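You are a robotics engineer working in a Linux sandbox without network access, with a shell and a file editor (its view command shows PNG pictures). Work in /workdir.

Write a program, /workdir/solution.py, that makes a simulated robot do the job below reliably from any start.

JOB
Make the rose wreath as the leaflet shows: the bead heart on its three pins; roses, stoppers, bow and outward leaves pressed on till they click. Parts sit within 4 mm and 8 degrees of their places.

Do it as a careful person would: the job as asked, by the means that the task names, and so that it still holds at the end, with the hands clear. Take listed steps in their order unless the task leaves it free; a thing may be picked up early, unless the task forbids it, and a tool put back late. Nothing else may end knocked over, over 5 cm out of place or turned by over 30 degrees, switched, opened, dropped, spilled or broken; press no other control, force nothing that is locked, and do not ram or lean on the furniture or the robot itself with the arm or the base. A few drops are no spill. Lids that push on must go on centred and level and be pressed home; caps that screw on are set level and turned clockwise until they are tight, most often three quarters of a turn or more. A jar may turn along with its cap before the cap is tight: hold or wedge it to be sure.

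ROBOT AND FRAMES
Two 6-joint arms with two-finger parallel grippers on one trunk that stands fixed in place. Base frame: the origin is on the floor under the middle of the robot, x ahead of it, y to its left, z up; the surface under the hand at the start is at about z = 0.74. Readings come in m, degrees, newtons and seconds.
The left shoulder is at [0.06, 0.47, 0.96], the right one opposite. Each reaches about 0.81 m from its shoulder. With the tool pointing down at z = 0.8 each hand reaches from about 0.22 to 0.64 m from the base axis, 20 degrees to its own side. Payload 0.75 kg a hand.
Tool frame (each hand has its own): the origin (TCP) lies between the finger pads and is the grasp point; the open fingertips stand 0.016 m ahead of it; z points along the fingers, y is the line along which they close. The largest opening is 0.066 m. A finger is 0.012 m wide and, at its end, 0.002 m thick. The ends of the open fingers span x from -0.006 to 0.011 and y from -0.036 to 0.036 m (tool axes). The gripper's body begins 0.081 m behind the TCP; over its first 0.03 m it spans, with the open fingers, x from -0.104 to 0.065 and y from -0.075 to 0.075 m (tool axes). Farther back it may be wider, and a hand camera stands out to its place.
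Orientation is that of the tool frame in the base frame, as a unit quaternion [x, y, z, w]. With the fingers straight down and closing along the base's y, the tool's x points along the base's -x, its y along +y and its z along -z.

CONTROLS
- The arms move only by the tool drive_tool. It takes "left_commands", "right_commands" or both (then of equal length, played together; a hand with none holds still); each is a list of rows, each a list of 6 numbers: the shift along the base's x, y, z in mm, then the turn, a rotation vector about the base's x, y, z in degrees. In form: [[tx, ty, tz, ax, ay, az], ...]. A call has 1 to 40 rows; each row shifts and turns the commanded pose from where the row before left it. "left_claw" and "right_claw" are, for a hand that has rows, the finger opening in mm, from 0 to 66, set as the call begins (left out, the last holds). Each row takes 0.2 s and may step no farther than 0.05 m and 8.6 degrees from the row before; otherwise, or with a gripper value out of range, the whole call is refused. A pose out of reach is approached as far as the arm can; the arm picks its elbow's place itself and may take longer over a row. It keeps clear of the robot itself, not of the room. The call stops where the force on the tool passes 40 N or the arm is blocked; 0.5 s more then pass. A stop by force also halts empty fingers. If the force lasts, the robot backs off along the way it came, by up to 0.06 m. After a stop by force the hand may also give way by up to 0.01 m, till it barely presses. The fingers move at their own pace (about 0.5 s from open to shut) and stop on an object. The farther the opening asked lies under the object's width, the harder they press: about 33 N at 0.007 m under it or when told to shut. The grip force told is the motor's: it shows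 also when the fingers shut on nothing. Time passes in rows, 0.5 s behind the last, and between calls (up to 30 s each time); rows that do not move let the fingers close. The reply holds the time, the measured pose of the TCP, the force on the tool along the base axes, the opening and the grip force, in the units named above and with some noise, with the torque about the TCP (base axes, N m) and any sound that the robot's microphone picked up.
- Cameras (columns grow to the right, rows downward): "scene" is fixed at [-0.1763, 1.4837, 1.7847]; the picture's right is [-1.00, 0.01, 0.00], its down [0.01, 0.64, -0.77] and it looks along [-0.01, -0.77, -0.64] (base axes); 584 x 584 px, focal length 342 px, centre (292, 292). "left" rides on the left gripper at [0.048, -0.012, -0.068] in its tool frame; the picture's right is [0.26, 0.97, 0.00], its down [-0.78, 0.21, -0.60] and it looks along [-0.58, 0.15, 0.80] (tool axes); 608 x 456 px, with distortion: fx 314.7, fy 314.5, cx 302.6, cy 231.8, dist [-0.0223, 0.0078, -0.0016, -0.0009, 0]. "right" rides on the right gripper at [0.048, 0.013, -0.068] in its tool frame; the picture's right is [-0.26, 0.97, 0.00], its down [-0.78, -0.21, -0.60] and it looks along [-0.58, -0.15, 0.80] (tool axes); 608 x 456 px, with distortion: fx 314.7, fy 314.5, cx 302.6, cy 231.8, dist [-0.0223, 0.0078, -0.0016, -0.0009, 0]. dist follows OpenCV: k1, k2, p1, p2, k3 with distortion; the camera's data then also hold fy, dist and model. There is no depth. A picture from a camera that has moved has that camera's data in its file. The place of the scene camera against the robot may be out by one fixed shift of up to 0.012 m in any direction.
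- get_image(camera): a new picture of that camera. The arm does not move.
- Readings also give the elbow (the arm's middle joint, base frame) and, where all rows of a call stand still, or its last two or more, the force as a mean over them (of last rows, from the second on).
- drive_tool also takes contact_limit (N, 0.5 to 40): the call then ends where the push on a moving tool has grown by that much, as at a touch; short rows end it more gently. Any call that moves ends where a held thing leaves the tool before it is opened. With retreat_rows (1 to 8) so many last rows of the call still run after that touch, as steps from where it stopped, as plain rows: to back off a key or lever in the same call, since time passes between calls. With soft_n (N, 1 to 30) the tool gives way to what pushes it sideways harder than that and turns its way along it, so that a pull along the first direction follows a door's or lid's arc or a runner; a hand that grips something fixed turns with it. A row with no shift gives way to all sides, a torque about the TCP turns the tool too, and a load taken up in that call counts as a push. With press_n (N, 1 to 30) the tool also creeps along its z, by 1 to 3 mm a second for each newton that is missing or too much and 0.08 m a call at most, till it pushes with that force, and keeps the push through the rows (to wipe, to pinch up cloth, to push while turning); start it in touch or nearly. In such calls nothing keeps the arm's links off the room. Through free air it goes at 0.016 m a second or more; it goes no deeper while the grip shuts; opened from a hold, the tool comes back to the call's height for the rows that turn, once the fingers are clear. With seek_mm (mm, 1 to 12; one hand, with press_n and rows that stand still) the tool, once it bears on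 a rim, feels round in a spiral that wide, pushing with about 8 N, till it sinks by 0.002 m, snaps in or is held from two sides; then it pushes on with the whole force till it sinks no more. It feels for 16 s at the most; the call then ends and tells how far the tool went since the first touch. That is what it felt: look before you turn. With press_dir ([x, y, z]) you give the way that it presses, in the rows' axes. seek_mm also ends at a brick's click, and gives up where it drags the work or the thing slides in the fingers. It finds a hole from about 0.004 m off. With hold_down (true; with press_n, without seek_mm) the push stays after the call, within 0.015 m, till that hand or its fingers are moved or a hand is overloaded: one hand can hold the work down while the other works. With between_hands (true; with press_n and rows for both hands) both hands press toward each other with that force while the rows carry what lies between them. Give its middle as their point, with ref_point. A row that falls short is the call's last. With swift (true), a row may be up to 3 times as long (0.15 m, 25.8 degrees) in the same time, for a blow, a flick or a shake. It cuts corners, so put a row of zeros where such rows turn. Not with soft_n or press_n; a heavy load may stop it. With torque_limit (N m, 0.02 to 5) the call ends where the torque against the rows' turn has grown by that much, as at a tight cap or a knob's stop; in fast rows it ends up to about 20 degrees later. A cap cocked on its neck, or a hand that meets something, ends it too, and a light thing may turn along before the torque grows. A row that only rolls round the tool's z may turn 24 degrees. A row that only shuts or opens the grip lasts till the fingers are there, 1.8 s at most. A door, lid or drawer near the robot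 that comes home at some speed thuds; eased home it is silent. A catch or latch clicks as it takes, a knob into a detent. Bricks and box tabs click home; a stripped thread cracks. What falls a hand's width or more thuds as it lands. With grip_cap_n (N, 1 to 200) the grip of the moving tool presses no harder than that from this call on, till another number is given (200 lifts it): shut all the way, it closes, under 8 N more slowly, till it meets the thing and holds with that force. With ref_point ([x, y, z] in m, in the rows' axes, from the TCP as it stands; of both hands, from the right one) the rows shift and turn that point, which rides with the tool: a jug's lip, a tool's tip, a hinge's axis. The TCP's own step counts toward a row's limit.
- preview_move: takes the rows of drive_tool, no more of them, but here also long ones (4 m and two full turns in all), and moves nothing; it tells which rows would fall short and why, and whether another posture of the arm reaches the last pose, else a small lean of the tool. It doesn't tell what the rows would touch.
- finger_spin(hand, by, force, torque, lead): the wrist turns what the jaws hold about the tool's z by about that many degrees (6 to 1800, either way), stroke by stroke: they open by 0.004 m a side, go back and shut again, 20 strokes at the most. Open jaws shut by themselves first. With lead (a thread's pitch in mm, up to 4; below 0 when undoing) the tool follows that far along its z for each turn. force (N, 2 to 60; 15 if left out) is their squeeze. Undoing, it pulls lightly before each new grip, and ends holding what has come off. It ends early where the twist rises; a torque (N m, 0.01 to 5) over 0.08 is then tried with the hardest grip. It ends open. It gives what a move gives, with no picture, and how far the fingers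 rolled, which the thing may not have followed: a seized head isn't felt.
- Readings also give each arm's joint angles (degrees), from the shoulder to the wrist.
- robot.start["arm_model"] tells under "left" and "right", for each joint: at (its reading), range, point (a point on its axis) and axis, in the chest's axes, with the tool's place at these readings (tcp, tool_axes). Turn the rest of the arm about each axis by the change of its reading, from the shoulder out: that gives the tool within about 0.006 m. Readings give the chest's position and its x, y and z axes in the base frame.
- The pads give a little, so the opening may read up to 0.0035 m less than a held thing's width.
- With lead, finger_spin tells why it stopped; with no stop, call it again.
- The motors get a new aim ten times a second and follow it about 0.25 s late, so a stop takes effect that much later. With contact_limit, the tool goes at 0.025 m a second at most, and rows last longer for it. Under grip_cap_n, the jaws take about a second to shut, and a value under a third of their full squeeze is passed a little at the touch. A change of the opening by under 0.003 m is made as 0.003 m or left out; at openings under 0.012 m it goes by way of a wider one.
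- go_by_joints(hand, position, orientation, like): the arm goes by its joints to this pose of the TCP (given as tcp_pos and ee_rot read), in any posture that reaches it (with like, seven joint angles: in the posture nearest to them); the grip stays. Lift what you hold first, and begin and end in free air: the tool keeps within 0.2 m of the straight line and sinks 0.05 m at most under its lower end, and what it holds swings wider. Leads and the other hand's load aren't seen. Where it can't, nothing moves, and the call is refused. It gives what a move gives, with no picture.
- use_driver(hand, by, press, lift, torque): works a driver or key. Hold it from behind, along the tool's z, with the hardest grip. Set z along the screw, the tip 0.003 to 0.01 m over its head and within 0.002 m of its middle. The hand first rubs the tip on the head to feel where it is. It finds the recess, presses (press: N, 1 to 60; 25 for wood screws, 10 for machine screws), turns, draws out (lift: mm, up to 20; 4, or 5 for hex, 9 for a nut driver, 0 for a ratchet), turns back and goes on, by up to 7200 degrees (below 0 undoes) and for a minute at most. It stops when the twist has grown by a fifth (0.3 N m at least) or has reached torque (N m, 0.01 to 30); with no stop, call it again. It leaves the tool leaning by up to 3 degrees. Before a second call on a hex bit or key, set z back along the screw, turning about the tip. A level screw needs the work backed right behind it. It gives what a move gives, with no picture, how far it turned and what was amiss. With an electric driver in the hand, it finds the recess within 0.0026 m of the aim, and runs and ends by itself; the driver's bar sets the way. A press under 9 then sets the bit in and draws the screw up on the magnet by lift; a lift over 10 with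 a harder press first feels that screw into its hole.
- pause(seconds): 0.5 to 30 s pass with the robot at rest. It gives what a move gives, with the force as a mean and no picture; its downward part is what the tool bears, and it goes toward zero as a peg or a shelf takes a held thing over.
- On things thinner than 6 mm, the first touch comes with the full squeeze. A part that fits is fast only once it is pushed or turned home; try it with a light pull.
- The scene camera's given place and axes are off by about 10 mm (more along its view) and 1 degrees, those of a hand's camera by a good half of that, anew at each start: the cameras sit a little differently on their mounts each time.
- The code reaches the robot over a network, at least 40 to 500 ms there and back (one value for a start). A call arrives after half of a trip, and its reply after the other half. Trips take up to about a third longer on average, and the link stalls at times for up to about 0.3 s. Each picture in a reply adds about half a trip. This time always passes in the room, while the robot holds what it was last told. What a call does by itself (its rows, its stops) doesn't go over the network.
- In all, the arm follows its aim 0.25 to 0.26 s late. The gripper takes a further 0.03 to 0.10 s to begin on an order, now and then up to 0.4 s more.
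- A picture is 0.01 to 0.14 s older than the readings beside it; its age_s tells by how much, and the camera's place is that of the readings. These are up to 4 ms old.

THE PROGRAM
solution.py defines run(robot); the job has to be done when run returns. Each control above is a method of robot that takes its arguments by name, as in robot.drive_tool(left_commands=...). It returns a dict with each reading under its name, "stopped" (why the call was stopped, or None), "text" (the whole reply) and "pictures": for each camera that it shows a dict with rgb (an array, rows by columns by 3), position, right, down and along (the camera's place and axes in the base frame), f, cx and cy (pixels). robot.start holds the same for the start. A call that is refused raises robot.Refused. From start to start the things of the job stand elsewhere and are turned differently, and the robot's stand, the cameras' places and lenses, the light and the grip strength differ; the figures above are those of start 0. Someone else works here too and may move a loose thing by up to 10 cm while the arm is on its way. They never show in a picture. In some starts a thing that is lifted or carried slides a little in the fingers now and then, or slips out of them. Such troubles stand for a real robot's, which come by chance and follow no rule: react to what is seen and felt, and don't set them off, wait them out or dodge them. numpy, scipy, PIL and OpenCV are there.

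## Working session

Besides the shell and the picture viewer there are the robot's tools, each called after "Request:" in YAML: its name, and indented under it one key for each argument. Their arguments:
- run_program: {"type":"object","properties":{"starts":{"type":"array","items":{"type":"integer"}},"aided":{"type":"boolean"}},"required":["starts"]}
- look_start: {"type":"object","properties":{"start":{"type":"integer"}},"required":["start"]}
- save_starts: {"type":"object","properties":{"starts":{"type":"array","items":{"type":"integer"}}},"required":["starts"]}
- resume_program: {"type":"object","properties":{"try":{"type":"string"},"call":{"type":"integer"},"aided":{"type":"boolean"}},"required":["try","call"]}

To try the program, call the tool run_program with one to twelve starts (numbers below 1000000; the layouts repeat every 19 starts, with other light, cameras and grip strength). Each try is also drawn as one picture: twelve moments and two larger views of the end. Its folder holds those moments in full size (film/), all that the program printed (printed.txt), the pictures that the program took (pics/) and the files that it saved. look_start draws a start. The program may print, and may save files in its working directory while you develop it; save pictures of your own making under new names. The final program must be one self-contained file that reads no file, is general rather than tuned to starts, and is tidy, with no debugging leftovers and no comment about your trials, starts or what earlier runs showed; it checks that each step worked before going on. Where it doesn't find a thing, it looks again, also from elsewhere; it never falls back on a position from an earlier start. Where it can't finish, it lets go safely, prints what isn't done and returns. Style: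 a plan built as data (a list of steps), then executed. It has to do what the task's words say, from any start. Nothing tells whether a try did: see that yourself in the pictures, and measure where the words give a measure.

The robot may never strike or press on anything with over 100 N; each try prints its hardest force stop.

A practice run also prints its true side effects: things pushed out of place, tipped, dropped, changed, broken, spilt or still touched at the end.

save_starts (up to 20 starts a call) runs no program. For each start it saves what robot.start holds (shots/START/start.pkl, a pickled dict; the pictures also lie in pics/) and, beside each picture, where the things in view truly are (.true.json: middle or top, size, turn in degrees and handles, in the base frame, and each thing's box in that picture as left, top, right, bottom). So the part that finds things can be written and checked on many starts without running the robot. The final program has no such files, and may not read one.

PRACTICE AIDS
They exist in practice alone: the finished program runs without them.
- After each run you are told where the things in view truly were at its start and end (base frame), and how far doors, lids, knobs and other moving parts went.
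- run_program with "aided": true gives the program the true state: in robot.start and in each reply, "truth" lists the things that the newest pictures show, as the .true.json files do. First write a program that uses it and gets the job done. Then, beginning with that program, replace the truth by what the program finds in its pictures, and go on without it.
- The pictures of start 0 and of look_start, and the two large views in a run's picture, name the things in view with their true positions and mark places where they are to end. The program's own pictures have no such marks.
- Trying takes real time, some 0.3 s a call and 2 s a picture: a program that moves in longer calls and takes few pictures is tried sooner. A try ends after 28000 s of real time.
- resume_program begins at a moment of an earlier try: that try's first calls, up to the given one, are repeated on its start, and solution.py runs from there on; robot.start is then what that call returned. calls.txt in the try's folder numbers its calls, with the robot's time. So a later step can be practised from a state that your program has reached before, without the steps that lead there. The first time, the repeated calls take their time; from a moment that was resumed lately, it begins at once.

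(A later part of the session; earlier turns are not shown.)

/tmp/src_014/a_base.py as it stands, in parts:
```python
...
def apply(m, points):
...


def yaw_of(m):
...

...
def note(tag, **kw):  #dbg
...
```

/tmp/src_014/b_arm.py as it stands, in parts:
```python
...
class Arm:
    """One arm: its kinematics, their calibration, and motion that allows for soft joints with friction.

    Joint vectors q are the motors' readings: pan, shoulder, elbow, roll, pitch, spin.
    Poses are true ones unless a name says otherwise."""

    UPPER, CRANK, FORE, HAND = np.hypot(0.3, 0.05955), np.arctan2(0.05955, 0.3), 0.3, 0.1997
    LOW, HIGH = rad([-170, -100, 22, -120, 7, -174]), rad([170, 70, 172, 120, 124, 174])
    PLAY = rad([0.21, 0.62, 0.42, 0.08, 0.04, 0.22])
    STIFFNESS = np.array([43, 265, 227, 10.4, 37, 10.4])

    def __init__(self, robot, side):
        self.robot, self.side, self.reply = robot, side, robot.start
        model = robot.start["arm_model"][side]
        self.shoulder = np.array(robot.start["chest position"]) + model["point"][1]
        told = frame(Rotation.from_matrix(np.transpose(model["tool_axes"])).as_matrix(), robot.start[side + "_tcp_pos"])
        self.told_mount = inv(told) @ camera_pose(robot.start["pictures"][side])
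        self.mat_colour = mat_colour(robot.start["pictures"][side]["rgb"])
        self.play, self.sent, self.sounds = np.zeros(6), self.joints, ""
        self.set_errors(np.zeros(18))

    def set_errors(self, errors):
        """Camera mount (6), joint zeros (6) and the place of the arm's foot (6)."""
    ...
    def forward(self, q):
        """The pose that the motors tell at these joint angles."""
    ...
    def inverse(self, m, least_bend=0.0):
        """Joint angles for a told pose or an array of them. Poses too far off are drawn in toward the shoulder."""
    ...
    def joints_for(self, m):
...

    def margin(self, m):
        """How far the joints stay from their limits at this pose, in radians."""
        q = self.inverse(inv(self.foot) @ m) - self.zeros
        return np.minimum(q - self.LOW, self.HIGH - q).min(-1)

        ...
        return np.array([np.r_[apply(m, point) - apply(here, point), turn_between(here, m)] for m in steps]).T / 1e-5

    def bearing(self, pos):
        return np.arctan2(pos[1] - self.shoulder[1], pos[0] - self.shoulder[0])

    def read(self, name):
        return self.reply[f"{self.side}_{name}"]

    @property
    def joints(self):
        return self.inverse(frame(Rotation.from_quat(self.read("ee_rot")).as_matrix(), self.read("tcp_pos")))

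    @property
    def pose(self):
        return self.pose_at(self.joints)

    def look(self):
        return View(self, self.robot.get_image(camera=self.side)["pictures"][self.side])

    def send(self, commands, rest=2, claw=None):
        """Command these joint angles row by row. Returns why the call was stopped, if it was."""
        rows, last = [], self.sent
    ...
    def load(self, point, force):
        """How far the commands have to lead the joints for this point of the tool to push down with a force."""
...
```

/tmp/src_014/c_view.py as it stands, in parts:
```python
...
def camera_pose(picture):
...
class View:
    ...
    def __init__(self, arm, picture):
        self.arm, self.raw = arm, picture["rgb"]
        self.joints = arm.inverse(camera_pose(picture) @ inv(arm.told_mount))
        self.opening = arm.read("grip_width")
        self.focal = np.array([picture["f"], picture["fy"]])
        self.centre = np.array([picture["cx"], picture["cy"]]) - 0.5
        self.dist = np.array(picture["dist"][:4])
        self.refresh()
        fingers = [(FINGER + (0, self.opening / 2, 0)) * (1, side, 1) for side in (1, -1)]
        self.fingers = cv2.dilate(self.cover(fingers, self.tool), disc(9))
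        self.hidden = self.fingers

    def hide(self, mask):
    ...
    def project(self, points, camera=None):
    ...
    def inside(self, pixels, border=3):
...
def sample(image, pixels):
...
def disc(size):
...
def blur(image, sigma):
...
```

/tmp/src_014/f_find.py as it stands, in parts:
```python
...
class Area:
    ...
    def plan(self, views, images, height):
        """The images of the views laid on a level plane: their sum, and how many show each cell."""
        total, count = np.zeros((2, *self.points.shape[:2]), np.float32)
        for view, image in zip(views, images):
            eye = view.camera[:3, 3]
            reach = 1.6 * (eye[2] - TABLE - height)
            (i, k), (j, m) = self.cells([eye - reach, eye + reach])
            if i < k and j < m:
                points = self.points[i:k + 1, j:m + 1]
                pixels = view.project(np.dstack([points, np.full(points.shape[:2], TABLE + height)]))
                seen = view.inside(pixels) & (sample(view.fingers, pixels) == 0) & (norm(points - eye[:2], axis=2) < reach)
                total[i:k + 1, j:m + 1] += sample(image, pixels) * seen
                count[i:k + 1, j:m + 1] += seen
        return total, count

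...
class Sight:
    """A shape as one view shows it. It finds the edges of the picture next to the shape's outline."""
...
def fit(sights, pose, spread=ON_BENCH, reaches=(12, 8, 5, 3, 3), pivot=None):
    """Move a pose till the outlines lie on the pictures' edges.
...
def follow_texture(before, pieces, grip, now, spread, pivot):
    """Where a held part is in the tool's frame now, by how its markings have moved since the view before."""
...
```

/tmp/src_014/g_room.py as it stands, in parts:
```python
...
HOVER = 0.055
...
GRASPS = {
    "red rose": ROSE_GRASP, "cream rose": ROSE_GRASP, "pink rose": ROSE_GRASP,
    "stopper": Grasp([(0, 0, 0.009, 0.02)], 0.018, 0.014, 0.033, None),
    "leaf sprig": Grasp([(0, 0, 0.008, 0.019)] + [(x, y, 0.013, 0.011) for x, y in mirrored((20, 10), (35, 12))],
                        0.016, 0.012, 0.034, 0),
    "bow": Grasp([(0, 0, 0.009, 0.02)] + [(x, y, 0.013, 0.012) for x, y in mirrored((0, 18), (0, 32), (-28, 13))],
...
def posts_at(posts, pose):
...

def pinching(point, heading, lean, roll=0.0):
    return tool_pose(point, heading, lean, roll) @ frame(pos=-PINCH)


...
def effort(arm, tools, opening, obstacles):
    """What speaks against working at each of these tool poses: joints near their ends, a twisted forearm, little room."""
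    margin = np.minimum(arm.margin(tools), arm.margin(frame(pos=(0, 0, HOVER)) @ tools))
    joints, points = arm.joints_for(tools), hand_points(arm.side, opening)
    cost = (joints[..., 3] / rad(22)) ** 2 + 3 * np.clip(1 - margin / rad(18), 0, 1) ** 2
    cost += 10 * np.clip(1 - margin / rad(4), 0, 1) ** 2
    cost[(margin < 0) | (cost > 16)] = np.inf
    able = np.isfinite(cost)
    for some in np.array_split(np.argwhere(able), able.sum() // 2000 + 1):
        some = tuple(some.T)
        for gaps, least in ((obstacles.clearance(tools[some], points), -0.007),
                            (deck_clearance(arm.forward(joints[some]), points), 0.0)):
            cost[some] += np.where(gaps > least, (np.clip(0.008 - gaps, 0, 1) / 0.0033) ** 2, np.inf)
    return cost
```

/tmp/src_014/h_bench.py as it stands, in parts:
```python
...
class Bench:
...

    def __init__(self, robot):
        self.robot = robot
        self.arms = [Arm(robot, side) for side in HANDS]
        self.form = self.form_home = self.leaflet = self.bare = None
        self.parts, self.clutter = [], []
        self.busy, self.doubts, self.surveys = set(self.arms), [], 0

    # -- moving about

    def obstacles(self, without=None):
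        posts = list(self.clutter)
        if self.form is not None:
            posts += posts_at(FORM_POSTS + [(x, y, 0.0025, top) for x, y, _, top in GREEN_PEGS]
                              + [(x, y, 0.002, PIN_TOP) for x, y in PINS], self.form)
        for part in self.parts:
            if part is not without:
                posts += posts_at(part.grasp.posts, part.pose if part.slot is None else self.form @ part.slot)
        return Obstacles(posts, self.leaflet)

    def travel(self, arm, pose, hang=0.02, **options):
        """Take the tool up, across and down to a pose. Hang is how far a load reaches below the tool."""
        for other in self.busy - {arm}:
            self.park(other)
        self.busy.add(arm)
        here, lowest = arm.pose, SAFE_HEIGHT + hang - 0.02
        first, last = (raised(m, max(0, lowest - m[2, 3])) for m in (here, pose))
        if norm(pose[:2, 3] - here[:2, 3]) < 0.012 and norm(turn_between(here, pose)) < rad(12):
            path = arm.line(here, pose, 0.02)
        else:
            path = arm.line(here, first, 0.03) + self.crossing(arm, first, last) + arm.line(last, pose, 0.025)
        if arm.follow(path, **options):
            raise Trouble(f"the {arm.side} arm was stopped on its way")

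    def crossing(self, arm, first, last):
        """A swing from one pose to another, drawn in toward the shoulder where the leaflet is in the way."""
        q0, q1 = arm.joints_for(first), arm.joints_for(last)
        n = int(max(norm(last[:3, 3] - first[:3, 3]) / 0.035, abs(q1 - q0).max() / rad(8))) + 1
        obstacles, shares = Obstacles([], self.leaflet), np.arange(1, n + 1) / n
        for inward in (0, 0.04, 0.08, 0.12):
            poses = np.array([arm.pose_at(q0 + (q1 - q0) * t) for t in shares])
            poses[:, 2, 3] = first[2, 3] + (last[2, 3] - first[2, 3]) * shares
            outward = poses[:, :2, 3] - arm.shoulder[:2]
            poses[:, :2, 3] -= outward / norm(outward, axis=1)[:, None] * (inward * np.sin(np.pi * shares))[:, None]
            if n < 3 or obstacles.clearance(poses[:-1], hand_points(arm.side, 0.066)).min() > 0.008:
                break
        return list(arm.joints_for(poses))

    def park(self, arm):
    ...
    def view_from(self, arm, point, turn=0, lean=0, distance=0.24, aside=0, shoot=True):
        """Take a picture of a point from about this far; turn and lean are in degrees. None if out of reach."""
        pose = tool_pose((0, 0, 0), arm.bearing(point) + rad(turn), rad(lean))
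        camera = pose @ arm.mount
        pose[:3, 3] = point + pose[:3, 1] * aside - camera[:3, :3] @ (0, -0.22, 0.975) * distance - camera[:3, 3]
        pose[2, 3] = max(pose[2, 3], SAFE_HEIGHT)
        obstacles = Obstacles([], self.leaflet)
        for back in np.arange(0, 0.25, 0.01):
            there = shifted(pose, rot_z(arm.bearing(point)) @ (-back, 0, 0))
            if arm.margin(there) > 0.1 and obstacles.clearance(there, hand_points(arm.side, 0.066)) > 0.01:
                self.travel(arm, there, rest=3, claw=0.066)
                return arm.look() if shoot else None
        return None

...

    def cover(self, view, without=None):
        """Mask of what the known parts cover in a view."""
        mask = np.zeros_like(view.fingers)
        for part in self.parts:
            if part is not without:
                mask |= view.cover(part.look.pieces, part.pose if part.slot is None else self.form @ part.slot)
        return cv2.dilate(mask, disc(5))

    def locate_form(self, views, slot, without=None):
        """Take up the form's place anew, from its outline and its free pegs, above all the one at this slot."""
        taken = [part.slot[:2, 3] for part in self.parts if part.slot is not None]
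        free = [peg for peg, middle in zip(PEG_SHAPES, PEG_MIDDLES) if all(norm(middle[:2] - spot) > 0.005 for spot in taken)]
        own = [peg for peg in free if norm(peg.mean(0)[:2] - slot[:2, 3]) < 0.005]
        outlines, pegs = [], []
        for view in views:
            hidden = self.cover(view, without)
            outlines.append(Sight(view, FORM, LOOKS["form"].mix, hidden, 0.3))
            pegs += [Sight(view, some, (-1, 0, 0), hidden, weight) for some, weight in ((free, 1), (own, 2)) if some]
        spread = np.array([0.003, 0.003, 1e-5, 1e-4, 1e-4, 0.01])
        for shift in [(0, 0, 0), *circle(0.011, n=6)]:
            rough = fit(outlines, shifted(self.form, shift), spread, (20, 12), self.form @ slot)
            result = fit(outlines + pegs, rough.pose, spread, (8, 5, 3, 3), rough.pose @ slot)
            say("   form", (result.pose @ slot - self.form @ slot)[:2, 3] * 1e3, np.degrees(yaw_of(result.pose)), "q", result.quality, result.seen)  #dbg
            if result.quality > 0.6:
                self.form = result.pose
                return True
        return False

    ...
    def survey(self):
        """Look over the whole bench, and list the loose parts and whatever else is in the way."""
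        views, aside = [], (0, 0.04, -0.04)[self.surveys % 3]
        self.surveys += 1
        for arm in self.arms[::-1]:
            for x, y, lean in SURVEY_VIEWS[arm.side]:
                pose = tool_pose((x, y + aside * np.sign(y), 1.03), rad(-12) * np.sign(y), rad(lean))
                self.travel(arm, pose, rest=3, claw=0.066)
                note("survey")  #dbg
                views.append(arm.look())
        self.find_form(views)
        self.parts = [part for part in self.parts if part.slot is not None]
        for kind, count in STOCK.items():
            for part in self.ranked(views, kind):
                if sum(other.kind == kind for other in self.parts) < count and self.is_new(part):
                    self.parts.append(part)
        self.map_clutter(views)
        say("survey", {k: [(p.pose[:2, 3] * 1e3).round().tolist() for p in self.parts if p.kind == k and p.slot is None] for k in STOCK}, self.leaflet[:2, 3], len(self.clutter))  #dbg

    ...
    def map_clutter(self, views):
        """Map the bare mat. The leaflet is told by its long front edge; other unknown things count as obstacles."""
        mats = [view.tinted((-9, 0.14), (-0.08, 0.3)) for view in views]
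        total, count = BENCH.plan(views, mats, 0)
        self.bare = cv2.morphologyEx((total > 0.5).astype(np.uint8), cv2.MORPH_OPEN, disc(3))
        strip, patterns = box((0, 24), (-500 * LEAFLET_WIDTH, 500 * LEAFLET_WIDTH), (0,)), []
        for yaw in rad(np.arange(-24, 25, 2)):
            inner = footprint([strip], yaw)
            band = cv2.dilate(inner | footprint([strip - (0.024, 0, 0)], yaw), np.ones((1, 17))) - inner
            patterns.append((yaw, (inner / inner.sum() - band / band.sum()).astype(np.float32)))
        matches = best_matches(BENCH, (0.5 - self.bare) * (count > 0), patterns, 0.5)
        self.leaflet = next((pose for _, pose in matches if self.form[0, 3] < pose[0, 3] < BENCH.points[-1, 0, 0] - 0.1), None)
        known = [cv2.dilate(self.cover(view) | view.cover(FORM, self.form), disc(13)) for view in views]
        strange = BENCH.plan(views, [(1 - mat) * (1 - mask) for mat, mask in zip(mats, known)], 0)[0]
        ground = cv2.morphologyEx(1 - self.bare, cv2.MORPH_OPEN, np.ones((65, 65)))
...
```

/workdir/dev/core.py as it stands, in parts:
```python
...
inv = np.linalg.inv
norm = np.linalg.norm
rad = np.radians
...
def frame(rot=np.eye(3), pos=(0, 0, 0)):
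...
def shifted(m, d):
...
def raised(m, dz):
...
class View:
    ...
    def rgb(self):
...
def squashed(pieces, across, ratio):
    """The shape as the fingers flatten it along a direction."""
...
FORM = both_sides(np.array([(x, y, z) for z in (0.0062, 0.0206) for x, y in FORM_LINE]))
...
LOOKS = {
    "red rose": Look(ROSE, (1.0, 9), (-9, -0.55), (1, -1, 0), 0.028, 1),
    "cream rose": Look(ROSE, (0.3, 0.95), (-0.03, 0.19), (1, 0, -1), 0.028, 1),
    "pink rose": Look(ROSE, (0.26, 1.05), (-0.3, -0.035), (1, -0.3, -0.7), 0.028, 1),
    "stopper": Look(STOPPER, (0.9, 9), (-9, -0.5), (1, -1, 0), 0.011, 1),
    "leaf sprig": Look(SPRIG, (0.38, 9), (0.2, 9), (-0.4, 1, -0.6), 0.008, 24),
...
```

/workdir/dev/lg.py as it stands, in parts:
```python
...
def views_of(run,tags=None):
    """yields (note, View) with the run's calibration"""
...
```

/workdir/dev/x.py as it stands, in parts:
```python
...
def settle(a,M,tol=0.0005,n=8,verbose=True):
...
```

```bash
cd /workdir && grep -A16 "^leaf sprig \[39.3, 150.1" runs/014_start16/out.txt | cut -c1-140; grep -A16 "^leaf sprig \[140.7, -97.9" runs/014_start11/out.txt | cut -c1-140;  grep -A16 "^leaf sprig \[39.3, -150.1" runs/011_start3/out.txt | cut -c1-140; grep -h drawn runs/014_start19/out.txt | head -8
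```

```text
leaf sprig [39.3, 150.1] left from [478.11, 448.39] cost 0.05 lean 0.0 via None call 555
   inspect [-0.76, -0.09] 0.95 96
   at [0.63, 1.34, 1.02] 1
   shut [-0.94, 0.01, -0.01] [0.0, -0.0, 0.08] 0.85 w 10.7 g 32.7 grip [2.04, 0.01, 23.41]
   same 0.83 0.86 13
   held [-0.03, 0.01, -0.01] [-0.01, -0.02, 0.0] q 0.83 w 10.7
   same 0.85 0.86 13
   held [-0.05, 0.02, -0.03] [-0.01, -0.04, 0.0] q 0.85 w 10.7
   form [0.6, 1.11] 1.11 q 0.85 181
     near [-3.35, 1.04, 19.81] rot [0.3, 0.8, -0.3] F [-1.0, 0.1, 1.4] 
     near [0.66, 0.11, 19.3] rot [-0.1, 0.1, -0.1] F [-0.3, 0.0, 1.0] 
     in [0.77, -0.28, 8.22] rot [-0.2, 0.2, 0.3] F [-0.5, 0.6, 3.2] 
     down [1.19, -0.18, 1.52] rot [0.1, 0.1, 0.2] F [-0.2, 0.4, 2.2] 
     press 4 [0.85, 0.05, -0.06] rot [-0.2, -0.0, 0.3] F [0.2, 0.1, 7.6] snap
   form [-0.05, -0.35] 1.08 q 0.89 47
leaf sprig [39.3, -150.1] left from [282.37, 354.93] cost 7.75 lean 0.0 via [276.0, 164.0] call 577
   inspect [-0.7, 0.36] 0.86 94
leaf sprig [140.7, -97.9] left from [595.06, 311.66] cost 7.87 lean 27.0 via None call 1129
   inspect [-0.58, -0.49] 0.92 115
   at [0.25, 0.92, -0.41] 0.6
   shut [0.86, -0.26, 0.09] [0.04, -0.08, 2.62] 0.83 w 10.9 g 31.7 grip [7.57, -0.36, 20.68]
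   same 0.83 0.87 28
   held [-0.08, -0.0, -0.02] [-0.0, -0.15, -0.01] q 0.83 w 10.9
   same 0.87 0.88 28
   held [-0.14, -0.01, -0.04] [-0.0, -0.2, -0.01] q 0.87 w 10.9
   form [-0.37, 0.06] 0.57 q 0.79 83
     near [1.65, -1.55, 24.02] rot [-0.3, -0.4, 0.1] F [-1.2, 1.6, 1.0] 
     in [1.67, -1.72, 13.23] rot [-0.3, -0.6, -0.1] F [0.5, -0.9, 7.3] 
     more [-0.55, 0.34, 6.91] rot [0.1, -0.1, -0.1] F [2.0, -1.9, 2.0] 
     down [-0.56, -0.59, 2.92] rot [0.0, -0.0, -0.1] F [-1.3, 2.5, 1.2] 
     press 4 [-0.29, -0.64, 1.03] rot [-0.1, -0.2, -0.2] F [3.4, -3.3, 6.8] 
     press 8 [-1.19, 0.19, 0.43] rot [-0.0, -0.1, -0.5] F [2.3, -1.0, 8.1] snap
   form [-1.53, 0.59] 0.56 q 0.74 21
leaf sprig [39.3, 150.1] left from [229.13, 295.13] cost 0.57 lean 8.0 via None call 1153
leaf sprig [39.3, -150.1] left from [288.25, 195.32] cost 5.47 lean 0.0 via [228.0, 100.0] call 1144
   inspect [-0.64, -0.36] 0.94 0.87
   at [-0.45, 0.96, -1.05] 1
   shut [0.19, -0.35, 0.73] [-0.33, -0.32, -1.93] 0.6 w 10.6 g 33.1 grip [3.9, 0.3, 19.54]
   same 0.26 0.66
   held [0.07, -0.07, -1.18] [0.17, 1.48, 1.08] q 0.66 w 10.6
   set [1.66, 0.76, 2.46]
leaf sprig [39.3, -150.1] right from [229.66, 100.76] cost 0.67 lean 8.0 via None call 1160
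   inspect [-0.47, 0.46] 0.76 1.0
   at [1.15, 1.58, 3.02] 0.6
   shut [0.86, -0.14, 0.01] [0.02, -0.01, 1.45] 0.44 w 10.8 g 33.0 grip [4.35, -0.77, 24.55]
   same 0.88 0.9
   held [-0.11, -0.01, -0.03] [0.01, -0.16, -0.01] q 0.88 w 10.8
   same 0.89 0.9
   held [-0.14, -0.01, -0.04] [0.01, -0.24, -0.02] q 0.89 w 10.8
   form [-0.04, 0.15] 1.33 rough [0.35, 0.67] q 0.83 [0.04, 0.04, 0.02, 1.0, 0.03, 1.0]
     near [-1.83, -0.11, 21.07] rot [-0.2, -0.0, 0.2] F [-0.3, -0.3, 1.0] 
     in [-0.45, 2.49, 10.47] rot [0.3, -0.3, -0.1] F [0.2, 1.1, 3.6] 
     more [-0.9, 2.35, 7.85] rot [0.2, -0.3, -0.1] F [-0.0, 2.0, 4.1] 
     down [-1.2, 2.65, 6.25] rot [0.2, -0.3, -0.2] F [-2.7, -2.0, 8.6] 
     press 4 [-1.05, 2.68, 5.87] rot [0.3, -0.4, -0.3] F [-2.8, -2.0, 14.0] 
     press 8 [-1.03, 2.81, 5.73] rot [0.6, -0.6, -0.4] F [-3.1, -3.7, 17.8] 
     press 12 [-0.92, 2.69, 5.63] rot [0.5, -0.3, -0.5] F [-5.0, -5.4, 21.6] 
     press 16 [-0.81, 2.86, 3.02] rot [0.9, -0.4, -0.6] F [-0.2, 0.3, 23.6] 
   drawn [5.26, -1.47, 0.0] [4.19, -0.58, 0.5]
   drawn [-8.22, -18.09, -0.0] [-9.06, -16.87, -0.28]
   drawn [-19.45, -5.31, 0.0] [-18.99, -5.53, -0.05]
   drawn [-8.73, -5.87, 0.0] [-5.39, -6.35, 0.24]
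   drawn [-18.56, -12.87, -0.0] [-16.02, -12.73, -1.32]
   drawn [-1.92, -13.27, -0.0] [-3.38, -10.97, -0.37]
   drawn [-7.81, -16.52, 0.0] [-8.78, -13.09, 2.26]
```

```bash
cd /workdir && cat > dev/an51.py <<'E'
from lg import *
wrap=lambda a:(a+180)%360-180
for run in ['014_start1','014_start8','014_start9','014_start11','014_start16','014_start19']:
    V,arms,form=views_of(run,('hover','shut','carried','left'));f0=np.degrees(yaw_of(form));line=''
    for v in V:
        if v.note['kind']!='leaf sprig': continue
        tag=v.note['tag'];p=v.note['pose'] if tag in('hover','shut') else v.tool@v.note['grip'] if tag=='carried' else None
        if p is None:
            continue
        c=[t for t in v.truth or [] if 'leaf' in t['name']]
        if tag=='hover': print(line);line=f'{run[9:]} {v.n} '
        if not c: line+=f' {tag[0]}:-';continue
        t=min(c,key=lambda t:norm(t['centre']-apply(p,(0.02,0,0.01))))
        if norm(t['centre']-apply(p,(0.02,0,0.01)))>0.025: line+=f' {tag[0]}:-';continue
        if tag=='shut':
            g=inv(p)@v.tool;line+=f' [hd {np.degrees(np.arctan2(-g[0,1],g[1,1])):.0f} lean {np.degrees(np.arccos(-g[2,2])):.0f}]'
        line+=f" {tag[0]}:{t['yaw']:.0f}/{wrap(t['yaw']-np.degrees(yaw_of(p))+f0):.1f}"
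    print(line)
E
cd dev && python3 an51.py | grep .
```

```text
1 554  h:-7/-90.2 [hd -0 lean 16] s:-10/-92.5 c:-62/-90.9 c:-69/-91.3
1 579  h:-130/-88.9 [hd -15 lean 10] s:-129/-88.8 c:-114/-89.5 c:-113/-89.9
1 604  h:-85/-90.8 [hd 180 lean 0] s:-88/-93.1 c:11/-90.2 c:12/-89.7
1 625  h:-48/-90.3 [hd -15 lean 16] s:-47/-88.7 c:90/-89.9
1 641  h:87/-93.2 [hd -0 lean 0] s:86/-91.3 c:168/-90.9 c:168/-90.3
8 531  h:-96/-90.9 [hd 0 lean 1] s:-94/-88.2 c:-66/-88.7 c:-67/-89.5
8 553  h:154/-89.6 [hd -15 lean 27] s:154/-90.0 c:-143/-91.1 c:-114/-90.8
8 586  h:153/-89.9 [hd 180 lean 0] s:155/-88.1 c:-179/-88.8
8 600  h:-178/-88.9 [hd 15 lean 23] s:-179/-90.4 c:-125/-90.5 c:-113/-90.0
8 633  h:-176/-89.5 [hd 15 lean 22] s:-177/-91.0 c:-123/-90.4 c:-113/-90.3
8 665  h:87/-90.0 [hd -15 lean 27] s:86/-90.7 c:-27/-90.1 c:-113/-89.3
8 688  h:-99/-90.4 [hd 179 lean 1] s:-98/-89.3 c:12/-89.5 c:12/-89.6
8 817  h:-177/-89.1 [hd 0 lean 0] s:-179/-92.0 c:168/-90.4 c:168/-90.7
9 498  h:-82/-89.5 [hd 0 lean 0] s:-85/-92.8 c:-71/-92.4 c:-71/-92.5
9 519  h:24/-90.1 [hd -15 lean 27] s:24/-90.2 c:-95/-89.8 c:-114/-89.7
9 543  h:-80/-89.3 [hd -0 lean 0] s:-81/-90.3 c:9/-90.8 c:10/-90.3
9 562  h:-44/-90.4 [hd 0 lean 1] s:-47/-92.5 c:87/-92.7
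9 580  h:87/-93.1 [hd 0 lean 0] s:88/-89.2 c:168/-89.8 c:168/-89.4
11 1085  h:-81/-90.4 [hd -180 lean 1] s:-77/-85.6 c:-63/-85.9 c:-66/-89.1 c:-66/-89.0 c:-67/-89.6
11 1131  h:-59/-90.0 [hd -15 lean 27] s:-59/-90.2 c:-112/-92.9 c:-116/-92.8
11 1155  h:-79/-90.7 [hd 180 lean 7] s:-77/-88.5 c:12/-89.4 c:12/-89.5
11 1175  h:41/-89.8 [hd -180 lean 16] s:43/-88.2 c:44/-89.3
11 1192  h:45/-89.5 [hd 0 lean 0] s:46/-88.6 c:169/-89.5 c:169/-88.8
16 499  h:-81/-90.4 [hd 0 lean 0] s:-80/-89.0 c:-66/-89.2 c:-65/-88.9
16 520  h:-100/-90.1 [hd -180 lean 36] s:-101/-94.4 c:-1/-90.7
16 536  h:-1/-91.2 [hd -0 lean 0] s:2/-87.1 c:-111/-88.6 c:-110/-87.8
16 558  h:-95/-90.2 [hd -0 lean 0] s:-95/-90.1 c:17/-85.5 c:18/-84.9
16 579  h:-108/-89.8 [hd 0 lean 0] s:-110/-92.0 c:-3/-92.6
16 595  h:-3/-93.0 [hd 0 lean 27] s:2/-85.3 c:174/-85.0 c:175/-84.7 c:176/-83.2 c:176/-83.9 c:176/-83.2 c:176/-83.7 c:175/-84.4 c:175/-84.3
19 998  h:-151/-89.3 [hd -0 lean 0] s:-149/-88.1 c:-69/-89.6 c:-69/-89.8
19 1024  h:-77/-90.5 [hd -0 lean 8] s:-73/-86.2 c:-113/-87.9 c:-114/-88.7
19 1045  h:-80/-90.6 [hd 179 lean 0] s:-78/-88.1 c:10/-89.1 c:9/-89.8
19 1067  h:27/-90.1 [hd -105 lean 9] s:25/-91.8 c:-180/-90.3
19 1082  h:180/-90.1 [hd 0 lean 8] s:-178/-87.5 c:167/-89.3 c:166/-89.8
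```

```bash
cd /workdir && python3 - <<'E'
import pickle
log=pickle.load(open('runs/014_start9/log.pkl','rb'))
for n,kw,r in log:
    if r.get('heard') and r['n']<130: print(r['n'],r['heard'],list(kw),r['right_ee_rot'],r['left_ee_rot'])
E
cat > solution.py <<'E'
import numpy as np
def run(robot):
    h=min(('left','right'),key=lambda h:robot.start[h+'_grip_width'])
    def tr():
        t=robot.get_image(camera='scene')['truth']
        print([(x['name'][:6],x['centre'],x['yaw']) for x in t if 'form' in x['name'] or x['centre'][2]>0.775])
    tr()
    for i in range(2):
        r=robot.drive_tool(**{h+'_commands':[[0,0,0,0,0,2.0]]*5+[[0.0]*6]*3});print(r[h+'_ee_rot'],r[h+'_wrist_torque'],r.get('heard'));tr()
    r=robot.drive_tool(**{h+'_commands':[[5,0,0,0,0,0]]*6+[[0.0]*6]*3});print(r[h+'_tcp_pos'],r[h+'_ft_force']);tr()
    r=robot.drive_tool(**{h+'_commands':[[0,0,4,0,0,0]]*8+[[0.0]*6]*3});print(r[h+'_tcp_pos'],r[h+'_ft_force'],r.get('heard'));tr()
E
```

```text
75 snap ['right_commands'] [-0.484, 0.851, 0.093, 0.18] [0.105, 0.994, -0.014, -0.01]
97 snap ['right_commands'] [-0.455, 0.882, 0.05, 0.11] [0.105, 0.994, -0.014, -0.009]
121 snap ['left_commands'] [-0.102, 0.995, -0.012, 0.013] [0.147, 0.966, -0.037, 0.211]
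```

Request:
resume_program:
  try: "014_start9"
  call: 76
  aided: true

```text
start 9: the program ran to its end; ended at 179 s after 9 calls; force stops 0; side effects: rw rose6 is still touched; picture: runs/016_start9/film.png
truly, at the start (base frame, m): pegged heart form middle [0.392, 0.07, 0.762], turned -90.0 degrees; leaf sprig middle [0.297, 0.294, 0.75], turned -82.0 degrees; leaf sprig middle [0.27, 0.158, 0.75], turned -80.0 degrees; leaf sprig middle [0.603, 0.535, 0.75], turned 24.0 degrees; leaf sprig middle [0.565, 0.427, 0.75], turned -44.0 degrees; eyelet bead heart middle [0.357, 0.423, 0.747], turned -85.0 degrees; cream silk rose middle [0.342, -0.219, 0.76], turned -80.0 degrees; cream silk rose middle [0.268, -0.174, 0.76], turned 48.0 degrees; cream silk rose middle [0.542, -0.344, 0.76], turned -52.0 degrees; pink silk rose middle [0.378, -0.407, 0.76], turned 24.0 degrees; pink silk rose middle [0.637, -0.204, 0.76], turned -133.0 degrees; red silk rose middle [0.248, -0.382, 0.76], turned -45.0 degrees; red silk rose middle [0.555, -0.242, 0.76], turned 90.0 degrees; pink silk rose middle [0.364, -0.145, 0.76], turned -65.0 degrees; pink silk rose middle [0.591, -0.093, 0.76], turned -101.0 degrees; pink silk rose middle [0.339, -0.299, 0.76], turned 74.0 degrees
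truly, at the end (base frame, m): pegged heart form middle [0.413, 0.067, 0.762], turned -82.0 degrees; leaf sprig middle [0.297, 0.294, 0.75], turned -82.0 degrees; leaf sprig middle [0.27, 0.158, 0.75], turned -80.0 degrees; leaf sprig middle [0.603, 0.535, 0.75], turned 24.0 degrees; leaf sprig middle [0.565, 0.427, 0.75], turned -44.0 degrees; eyelet bead heart middle [0.357, 0.423, 0.747], turned -85.0 degrees; cream silk rose middle [0.342, -0.219, 0.76], turned -80.0 degrees; cream silk rose middle [0.268, -0.174, 0.76], turned 48.0 degrees; pink silk rose middle [0.378, -0.407, 0.76], turned 24.0 degrees; pink silk rose middle [0.637, -0.204, 0.76], turned -133.0 degrees; red silk rose middle [0.248, -0.382, 0.76], turned -45.0 degrees; red silk rose middle [0.43, 0.097, 0.784], turned 139.0 degrees; pink silk rose middle [0.364, -0.145, 0.76], turned -65.0 degrees; pink silk rose middle [0.591, -0.093, 0.76], turned -101.0 degrees; pink silk rose middle [0.339, -0.299, 0.76], turned 74.0 degrees; pink silk rose middle [0.471, -0.167, 0.76], turned -28.0 degrees
[('pegged', [0.392, 0.068, 0.762], -90.0), ('red si', [0.413, 0.095, 0.784], 119.0)]
[-0.554, 0.808, 0.107, 0.168] [0.26, 0.02, -0.11] None
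[('pegged', [0.392, 0.065, 0.762], -87.0), ('red si', [0.411, 0.093, 0.784], 129.0)]
[-0.624, 0.756, 0.123, 0.156] [-0.08, 0.03, -0.12] None
[('pegged', [0.391, 0.063, 0.762], -82.0), ('red si', [0.408, 0.093, 0.784], 139.0)]
[0.4273, 0.0948, 0.7985] [-6.2, -6.9, 0.8]
[('pegged', [0.413, 0.067, 0.762], -82.0), ('red si', [0.43, 0.097, 0.784], 139.0)]
[0.4276, 0.0947, 0.7985] [-5.8, -5.9, 1.8] None
[('pegged', [0.413, 0.067, 0.762], -82.0), ('red si', [0.43, 0.097, 0.784], 139.0)]
```

```bash
cd /workdir && python3 - <<'E'
import pickle,numpy as np
log=pickle.load(open('runs/014_start1/log.pkl','rb'))
for n,kw,r in log:
    if r.get('n') in range(402,409):
        if n=='drive_tool': print(r['n'],r['clock'],np.round(kw['left_commands'],0)[:6,:3].tolist(),kw.get('left_claw'),r['left_tcp_pos'],r['left_grip_width'],r['left_grasp_force'],r['stopped'],r.get('heard'))
        else: print(r['n'],[t for t in r['truth'] if 'bead' in t['name']])
    if r.get('n') in range(409,428) and n=='get_image': print(r['n'],[(t['centre'],t['yaw']) for t in r['truth'] if 'bead' in t['name']],end=' ')
E
grep -h -i "slip\|slid" runs/*/printed.txt | sort | uniq -c | head; grep -l "left the tool" runs/*/out.txt
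```

```text
402 736.9 [[0.0, 0.0, -4.0], [0.0, 0.0, -4.0], [0.0, 0.0, -4.0], [0.0, 0.0, -4.0], [0.0, 0.0, 0.0], [0.0, 0.0, 0.0]] None [0.3321, 0.4084, 0.7582] 0.0302 0.1 None None
403 738.7 [[0.0, 0.0, 0.0], [0.0, 0.0, 0.0], [0.0, 0.0, 0.0], [0.0, 0.0, 0.0], [0.0, 0.0, 0.0]] 0.0 [0.3315, 0.4088, 0.758] 0.013 33.0 None None
404 [{'name': 'eyelet bead heart', 'centre': [0.371, 0.332, 0.747], 'size': [0.276, 0.246, 0.015], 'yaw': -90.0, 'tilt': 0, 'foot_top_z': [0.74, 0.755]}]
405 740.8 [[11.0, 1.0, 37.0], [-0.0, 1.0, 29.0], [-1.0, -1.0, 29.0], [-0.0, 1.0, 29.0], [18.0, -25.0, -6.0], [17.0, -28.0, -0.0]] None [0.3402, 0.4088, 0.8745] 0.0 25.3 stopped in row 5 (left hand): the held thing left the tool; the commanded pose is now the measured one None
406 741.9 [[0.0, 0.0, 0.0], [0.0, 0.0, 0.0]] None [0.3407, 0.4088, 0.8747] 0.0 25.1 None None
407 743.4 [[0.0, 0.0, 0.0], [0.0, 0.0, 0.0], [0.0, 0.0, 0.0]] 8.0 [0.341, 0.4088, 0.8745] 0.0079 0.0 None None
408 745.7 [[3.0, -0.0, 16.0], [-0.0, 0.0, 11.0], [-0.0, 0.0, 11.0], [-0.0, 0.0, 11.0], [-0.0, 0.0, 11.0], [0.0, 0.0, 0.0]] None [0.3409, 0.409, 0.9283] 0.0079 0.0 None None
411 [([0.372, 0.335, 0.747], -90.0)] 413 [([0.372, 0.335, 0.747], -90.0)] 415 [([0.372, 0.335, 0.747], -90.0)] 417 [([0.372, 0.335, 0.747], -90.0)] 420 [([0.372, 0.335, 0.747], -90.0)] 422 [([0.372, 0.335, 0.747], -90.0)] 424 [([0.372, 0.335, 0.747], -90.0)] 426 [([0.372, 0.335, 0.747], -90.0)] runs/014_start1/out.txt
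```

```bash
cd /workdir && for r in 011_start2 013_start2; do grep -A14 "^bow \[" runs/$r/out.txt | cut -c1-130 | head -16; done; cat > dev/an52.py <<'E'
from lg import *
V,arms,form=views_of('014_start16')
# score deck edges (x,z) by the gradient along the projected line
Y=np.linspace(-0.35,0.35,60);X=np.arange(0.14,0.2,0.001);Z=np.arange(0.735,0.87,0.001)
S=np.zeros((len(X),len(Z)));G=np.stack(np.meshgrid(X,Y,Z,indexing='ij'),-1)
for v in V[::2]:
    g=np.log(blur(v.rgb.sum(2),1)+20);m=np.minimum(np.hypot(*np.gradient(g)),0.04)
    px=v.project(G.reshape(len(X),-1,3));ok=v.inside(px,5)&(sample(v.fingers,px)==0)&(((G.reshape(len(X),-1,3)-v.camera[:3,3])@v.camera[:3,2])>0.02)
    S+=((sample(m,px)-m.mean())*ok).reshape(len(X),len(Y),len(Z)).sum(1)
pk=np.argwhere(S==cv2.dilate(S,np.ones((9,9))))
for i,j in sorted(pk,key=lambda p:-S[p[0],p[1]])[:5]: print(X[i].round(3),Z[j].round(3),S[i,j].round(1))
E
cd dev && python3 an52.py
```

```text
bow [-126.0, 0.0] right from [262.87, -65.75] cost 4.08 lean 10.0 via None call 846
   inspect [-0.91, 0.22] 0.93 0.94
   at [0.54, -0.72, 0.84] 1
   shut [-0.79, 0.52, 0.01] [-0.01, -0.2, -1.81] 0.83 w 11.0 g 33.0 grip [0.05, -0.71, 23.41]
   same 0.82 0.84
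   held [0.05, -0.02, -0.0] [-0.05, -0.08, 0.02] q 0.82 w 11.0
   same 0.81 0.85
   held [0.04, -0.01, -0.02] [-0.1, -0.14, 0.04] q 0.81 w 11.0
   form [0.25, 1.21] 2.09 rough [0.12, 1.02] q 0.74 [0.13, 0.03, 0.18, 0.0, 0.0, 0.0]
     near [7.58, 0.13, 23.11] rot [0.1, -0.1, -0.3] F [-1.1, -3.8, 0.7] 
     in [9.83, 0.79, 15.27] rot [0.1, -0.1, -0.8] F [0.9, -6.5, 7.8] 
     more [9.76, 0.99, 15.36] rot [0.2, -0.3, -0.6] F [1.2, -5.0, 10.1] 
     near [9.54, -0.85, 17.55] rot [-0.3, -0.1, -0.8] F [4.0, 3.6, -4.2] 
     in [9.52, 0.65, 16.72] rot [-0.0, -0.3, -0.8] F [2.6, -2.2, 3.5] 
Traceback (most recent call last):
0.177 0.748 19.2
0.177 0.774 13.9
0.184 0.755 13.6
0.176 0.836 10.4
0.183 0.779 9.9
```

```bash
cd /workdir && python3 - <<'E'
import re
def sub(path,old,new,count=1):
    s=open(path).read();assert s.count(old)>=1,(path,old);assert count!=1 or s.count(old)==1,(path,old,s.count(old))
    open(path,'w').write(s.replace(old,new))
B='src/b_arm.py'
sub(B,'''    STIFFNESS = np.array([43, 265, 227, 10.4, 37, 10.4])
''','''    STIFFNESS = np.array([43, 265, 227, 10.4, 37, 10.4])
    LENS = {"left": (0.0475, -0.0126, -0.0678), "right": (0.0475, 0.0126, -0.0678)}
''')
sub(B,'''        self.told_mount = inv(told) @ camera_pose(robot.start["pictures"][side])
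''','''        camera = camera_pose(robot.start["pictures"][side])
        self.told_mount = frame(told[:3, :3].T @ camera[:3, :3], self.LENS[side])
        self.camera_shift = (camera - told @ self.told_mount)[:3, 3]
''')
sub(B,'''    def margin(self, m):''','''    def eased(self, m):
        """The pose, drawn in as far as it takes to keep the elbow well bent."""
        return self.foot @ self.forward(self.inverse(inv(self.foot) @ m, rad(26)))

    def margin(self, m):''')
sub(B,'''    def look(self):
        return''','''    def settle(self):
        """Wait till the readings stand still: a picture taken any sooner does not match them."""
        for _ in range(5):
            before = self.read("tcp_pos")
            self.send([], rest=1)
            if norm(np.subtract(self.read("tcp_pos"), before)) < 0.0004:
                break

    def look(self):
        self.settle()
        return''')
sub('src/c_view.py','arm.inverse(camera_pose(picture) @ inv(arm.told_mount))','arm.inverse(shifted(camera_pose(picture), -arm.camera_shift) @ inv(arm.told_mount))')
sub('src/f_find.py','(sample(view.fingers, pixels) == 0) & (norm','(sample(view.hidden, pixels) == 0) & (norm')
G='src/g_room.py'
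sub(G,'''def pinching(''','''def hover(tools):
    """The poses above these and back along the fingers, from which their grasp points are in good view."""
    return frame(tools[..., :3, :3], tools[..., :3, 3] + HOVER * ((0, 0, 1) - tools[..., :3, 2] * (1, 1, 0)))


def pinching(''')
sub(G,'arm.margin(frame(pos=(0, 0, HOVER)) @ tools)','arm.margin(hover(tools))')
H='src/h_bench.py'
sub(H,'''        first, last = (raised(m, max(0, lowest - m[2, 3])) for m in (here, pose))
''','''        first, last = (arm.eased(raised(m, lowest - m[2, 3])) if m[2, 3] < lowest else m for m in (here, pose))
''')
sub(H,'''        return list(arm.joints_for(poses))
''','''        return [*arm.joints_for(arm.eased(poses[:-1])), q1]
''')
sub(H,'arm.margin(there) > 0.1 and','arm.margin(there) > 0.2 and')
sub(H,'''    def cover(self, view, without=None):
        """Mask of what the known parts cover in a view."""
        mask = np.zeros_like(view.fingers)
        for part in self.parts:
            if part is not without:
                mask |= view.cover(part.look.pieces, part.pose if part.slot is None else self.form @ part.slot)
        return cv2.dilate(mask, disc(5))
''','''    def place_of(self, part):
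        return part.pose if part.slot is None else self.form @ part.slot

    def others(self, part):
        return [other for other in self.parts if other is not part]

    def cover(self, view, parts):
        """Mask of what these parts cover in a view."""
        mask = np.zeros_like(view.fingers)
        for part in parts:
            mask |= view.cover(part.look.pieces, self.place_of(part))
        return cv2.dilate(mask, disc(5))
''')
sub(H,'''        for part in self.parts:
            if part is not without:
                posts += posts_at(part.grasp.posts, part.pose if part.slot is None else self.form @ part.slot)
''','''        for part in self.others(without):
            posts += posts_at(part.grasp.posts, self.place_of(part))
''')
sub(H,'hidden = self.cover(view, without)','hidden = self.cover(view, self.others(without))')
sub(H,'self.cover(view) | view.cover(FORM','self.cover(view, self.parts) | view.cover(FORM')
sub(H,'''        self.parts = [part for part in self.parts if part.slot is not None]
''','''        self.parts = self.placed
        for view in views:
            view.hide(self.cover(view, self.placed))
''')
sub(H,'''    # -- moving about
''','''    @property
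    def placed(self):
        return [part for part in self.parts if part.slot is not None]

    # -- moving about
''')
sub(H,'[part.slot[:2, 3] for part in self.parts if part.slot is not None]','[part.slot[:2, 3] for part in self.placed]')
E
cat >> dev/lg.py <<'E'
_load=load
def load(run):
    log,arms=_load(run)
    if int(run[:3])<17:
        for h,a in arms.items():
            st=log[0][2];told=frame(Rotation.from_matrix(np.transpose(st["arm_model"][h]["tool_axes"])).as_matrix(),st[h+"_tcp_pos"])
            a.told_mount=inv(told)@camera_pose(st["pictures"][h]);a.camera_shift=np.zeros(3);a.set_errors(a.errors)
    return log,arms
E
python3 dev/build.py dev/rec.py dev/e8.py
cat > dev/an53.py <<'E'
from lg import *
import core
rows=[]
SP=np.array([0.0002,0.0002,0.002,0.005,0.05,0.03])
for run in ['014_start1','014_start8','014_start9','014_start11','014_start16','014_start19']:
    V,arms,form=views_of(run,('shut','carried'));log,_=load(run)
    for v in V:
        k=v.note['kind']
        if v.note['tag']=='shut': first=v;grip=None;i=0;continue
        if grip is None: grip=v.note['grip']
        i+=1
        if i>2 or k=='bead heart': continue
        P=squashed(LOOKS[k].pieces,grip[1,:3],min((v.opening+0.0008)/GRASPS[k].width,1))
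        up=grip[:3,2];y=np.array([0,1.,0]);y-=up*(y@up);y/=norm(y)
        piv=frame(np.c_[np.cross(y,up),y,up],apply(grip,(0,0,GRASPS[k].height)))
        if 'rose' in k:
            r=follow_texture(first,P,grip,v,SP,piv);g=r.pose;q0=0
        else:
            s=[Sight(v,P,LOOKS[k].mix)];q0=fit(s,v.tool@grip,SP/100,(3,),v.tool@piv).quality
            r=fit(s,v.tool@grip,SP,(8,5,3,3),pivot=v.tool@piv);g=inv(v.tool)@r.pose
        d=inv(piv)@g@inv(grip)@piv
        rows.append((run[9:],v.n,k,i,d[2,3]*1e3,*np.degrees(cv2.Rodrigues(d[:3,:3])[0].ravel())[1:],q0,r.quality,r.seen))
pickle.dump(rows,open('/tmp/rows.pkl','wb'))
for k in('rose','stopper','leaf','bow'):
    a=np.array([r[4:] for r in rows if k in r[2]]);print(k,len(a),'med',np.median(a,0).round(2),'abs90',np.percentile(abs(a[:,:3]),90,axis=0).round(1),'q10',np.percentile(a[:,4],10).round(2))
for r in rows:
    if abs(r[4])>1.8 or abs(r[5])>3.5: print(*r[:4],np.round(r[4:],1))
E
cd dev && python3 an53.py
```

```text
rose 168 med [ 0.05 -0.05 -0.05  0.    0.56 90.  ] abs90 [0.6 1.2 0.8] q10 0.42
stopper 43 med [-0.23 -1.13 -0.01  0.83  0.9  36.  ] abs90 [0.8 2.8 0.1] q10 0.52
leaf 61 med [-0.14  0.03  0.1   0.82  0.87 26.  ] abs90 [1.4 2.2 0.8] q10 0.79
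bow 12 med [ -0.71  -1.41  -1.12   0.35   0.6  209.  ] abs90 [1.2 3.8 2.7] q10 0.51
1 98 red rose 1 [-3.1 -1.2  1.5  0.   0.7 80. ]
1 100 red rose 2 [-3.2 -0.9  1.6  0.   0.8 80. ]
1 588 leaf sprig 1 [-2.8  2.8  0.8  0.   0.8 30. ]
1 590 leaf sprig 2 [-2.7  2.8  0.9  0.   0.8 30. ]
8 463 stopper 1 [-0.8 -3.9  0.1  0.7  0.9 44. ]
11 1023 stopper 1 [-0.8 -4.4  0.1  0.6  0.9 39. ]
16 65 red rose 1 [-1.9  0.4  0.7  0.   0.7 90. ]
16 67 red rose 2 [-2.   0.5  0.7  0.   0.7 90. ]
16 189 cream rose 1 [ 1.7 -4.2 -0.4  0.   0.4 78. ]
19 1110 bow 1 [ -1.8  -3.9  -2.8   0.2   0.6 318. ]
19 1112 bow 2 [ -1.2  -4.6  -2.8   0.2   0.6 320. ]
```

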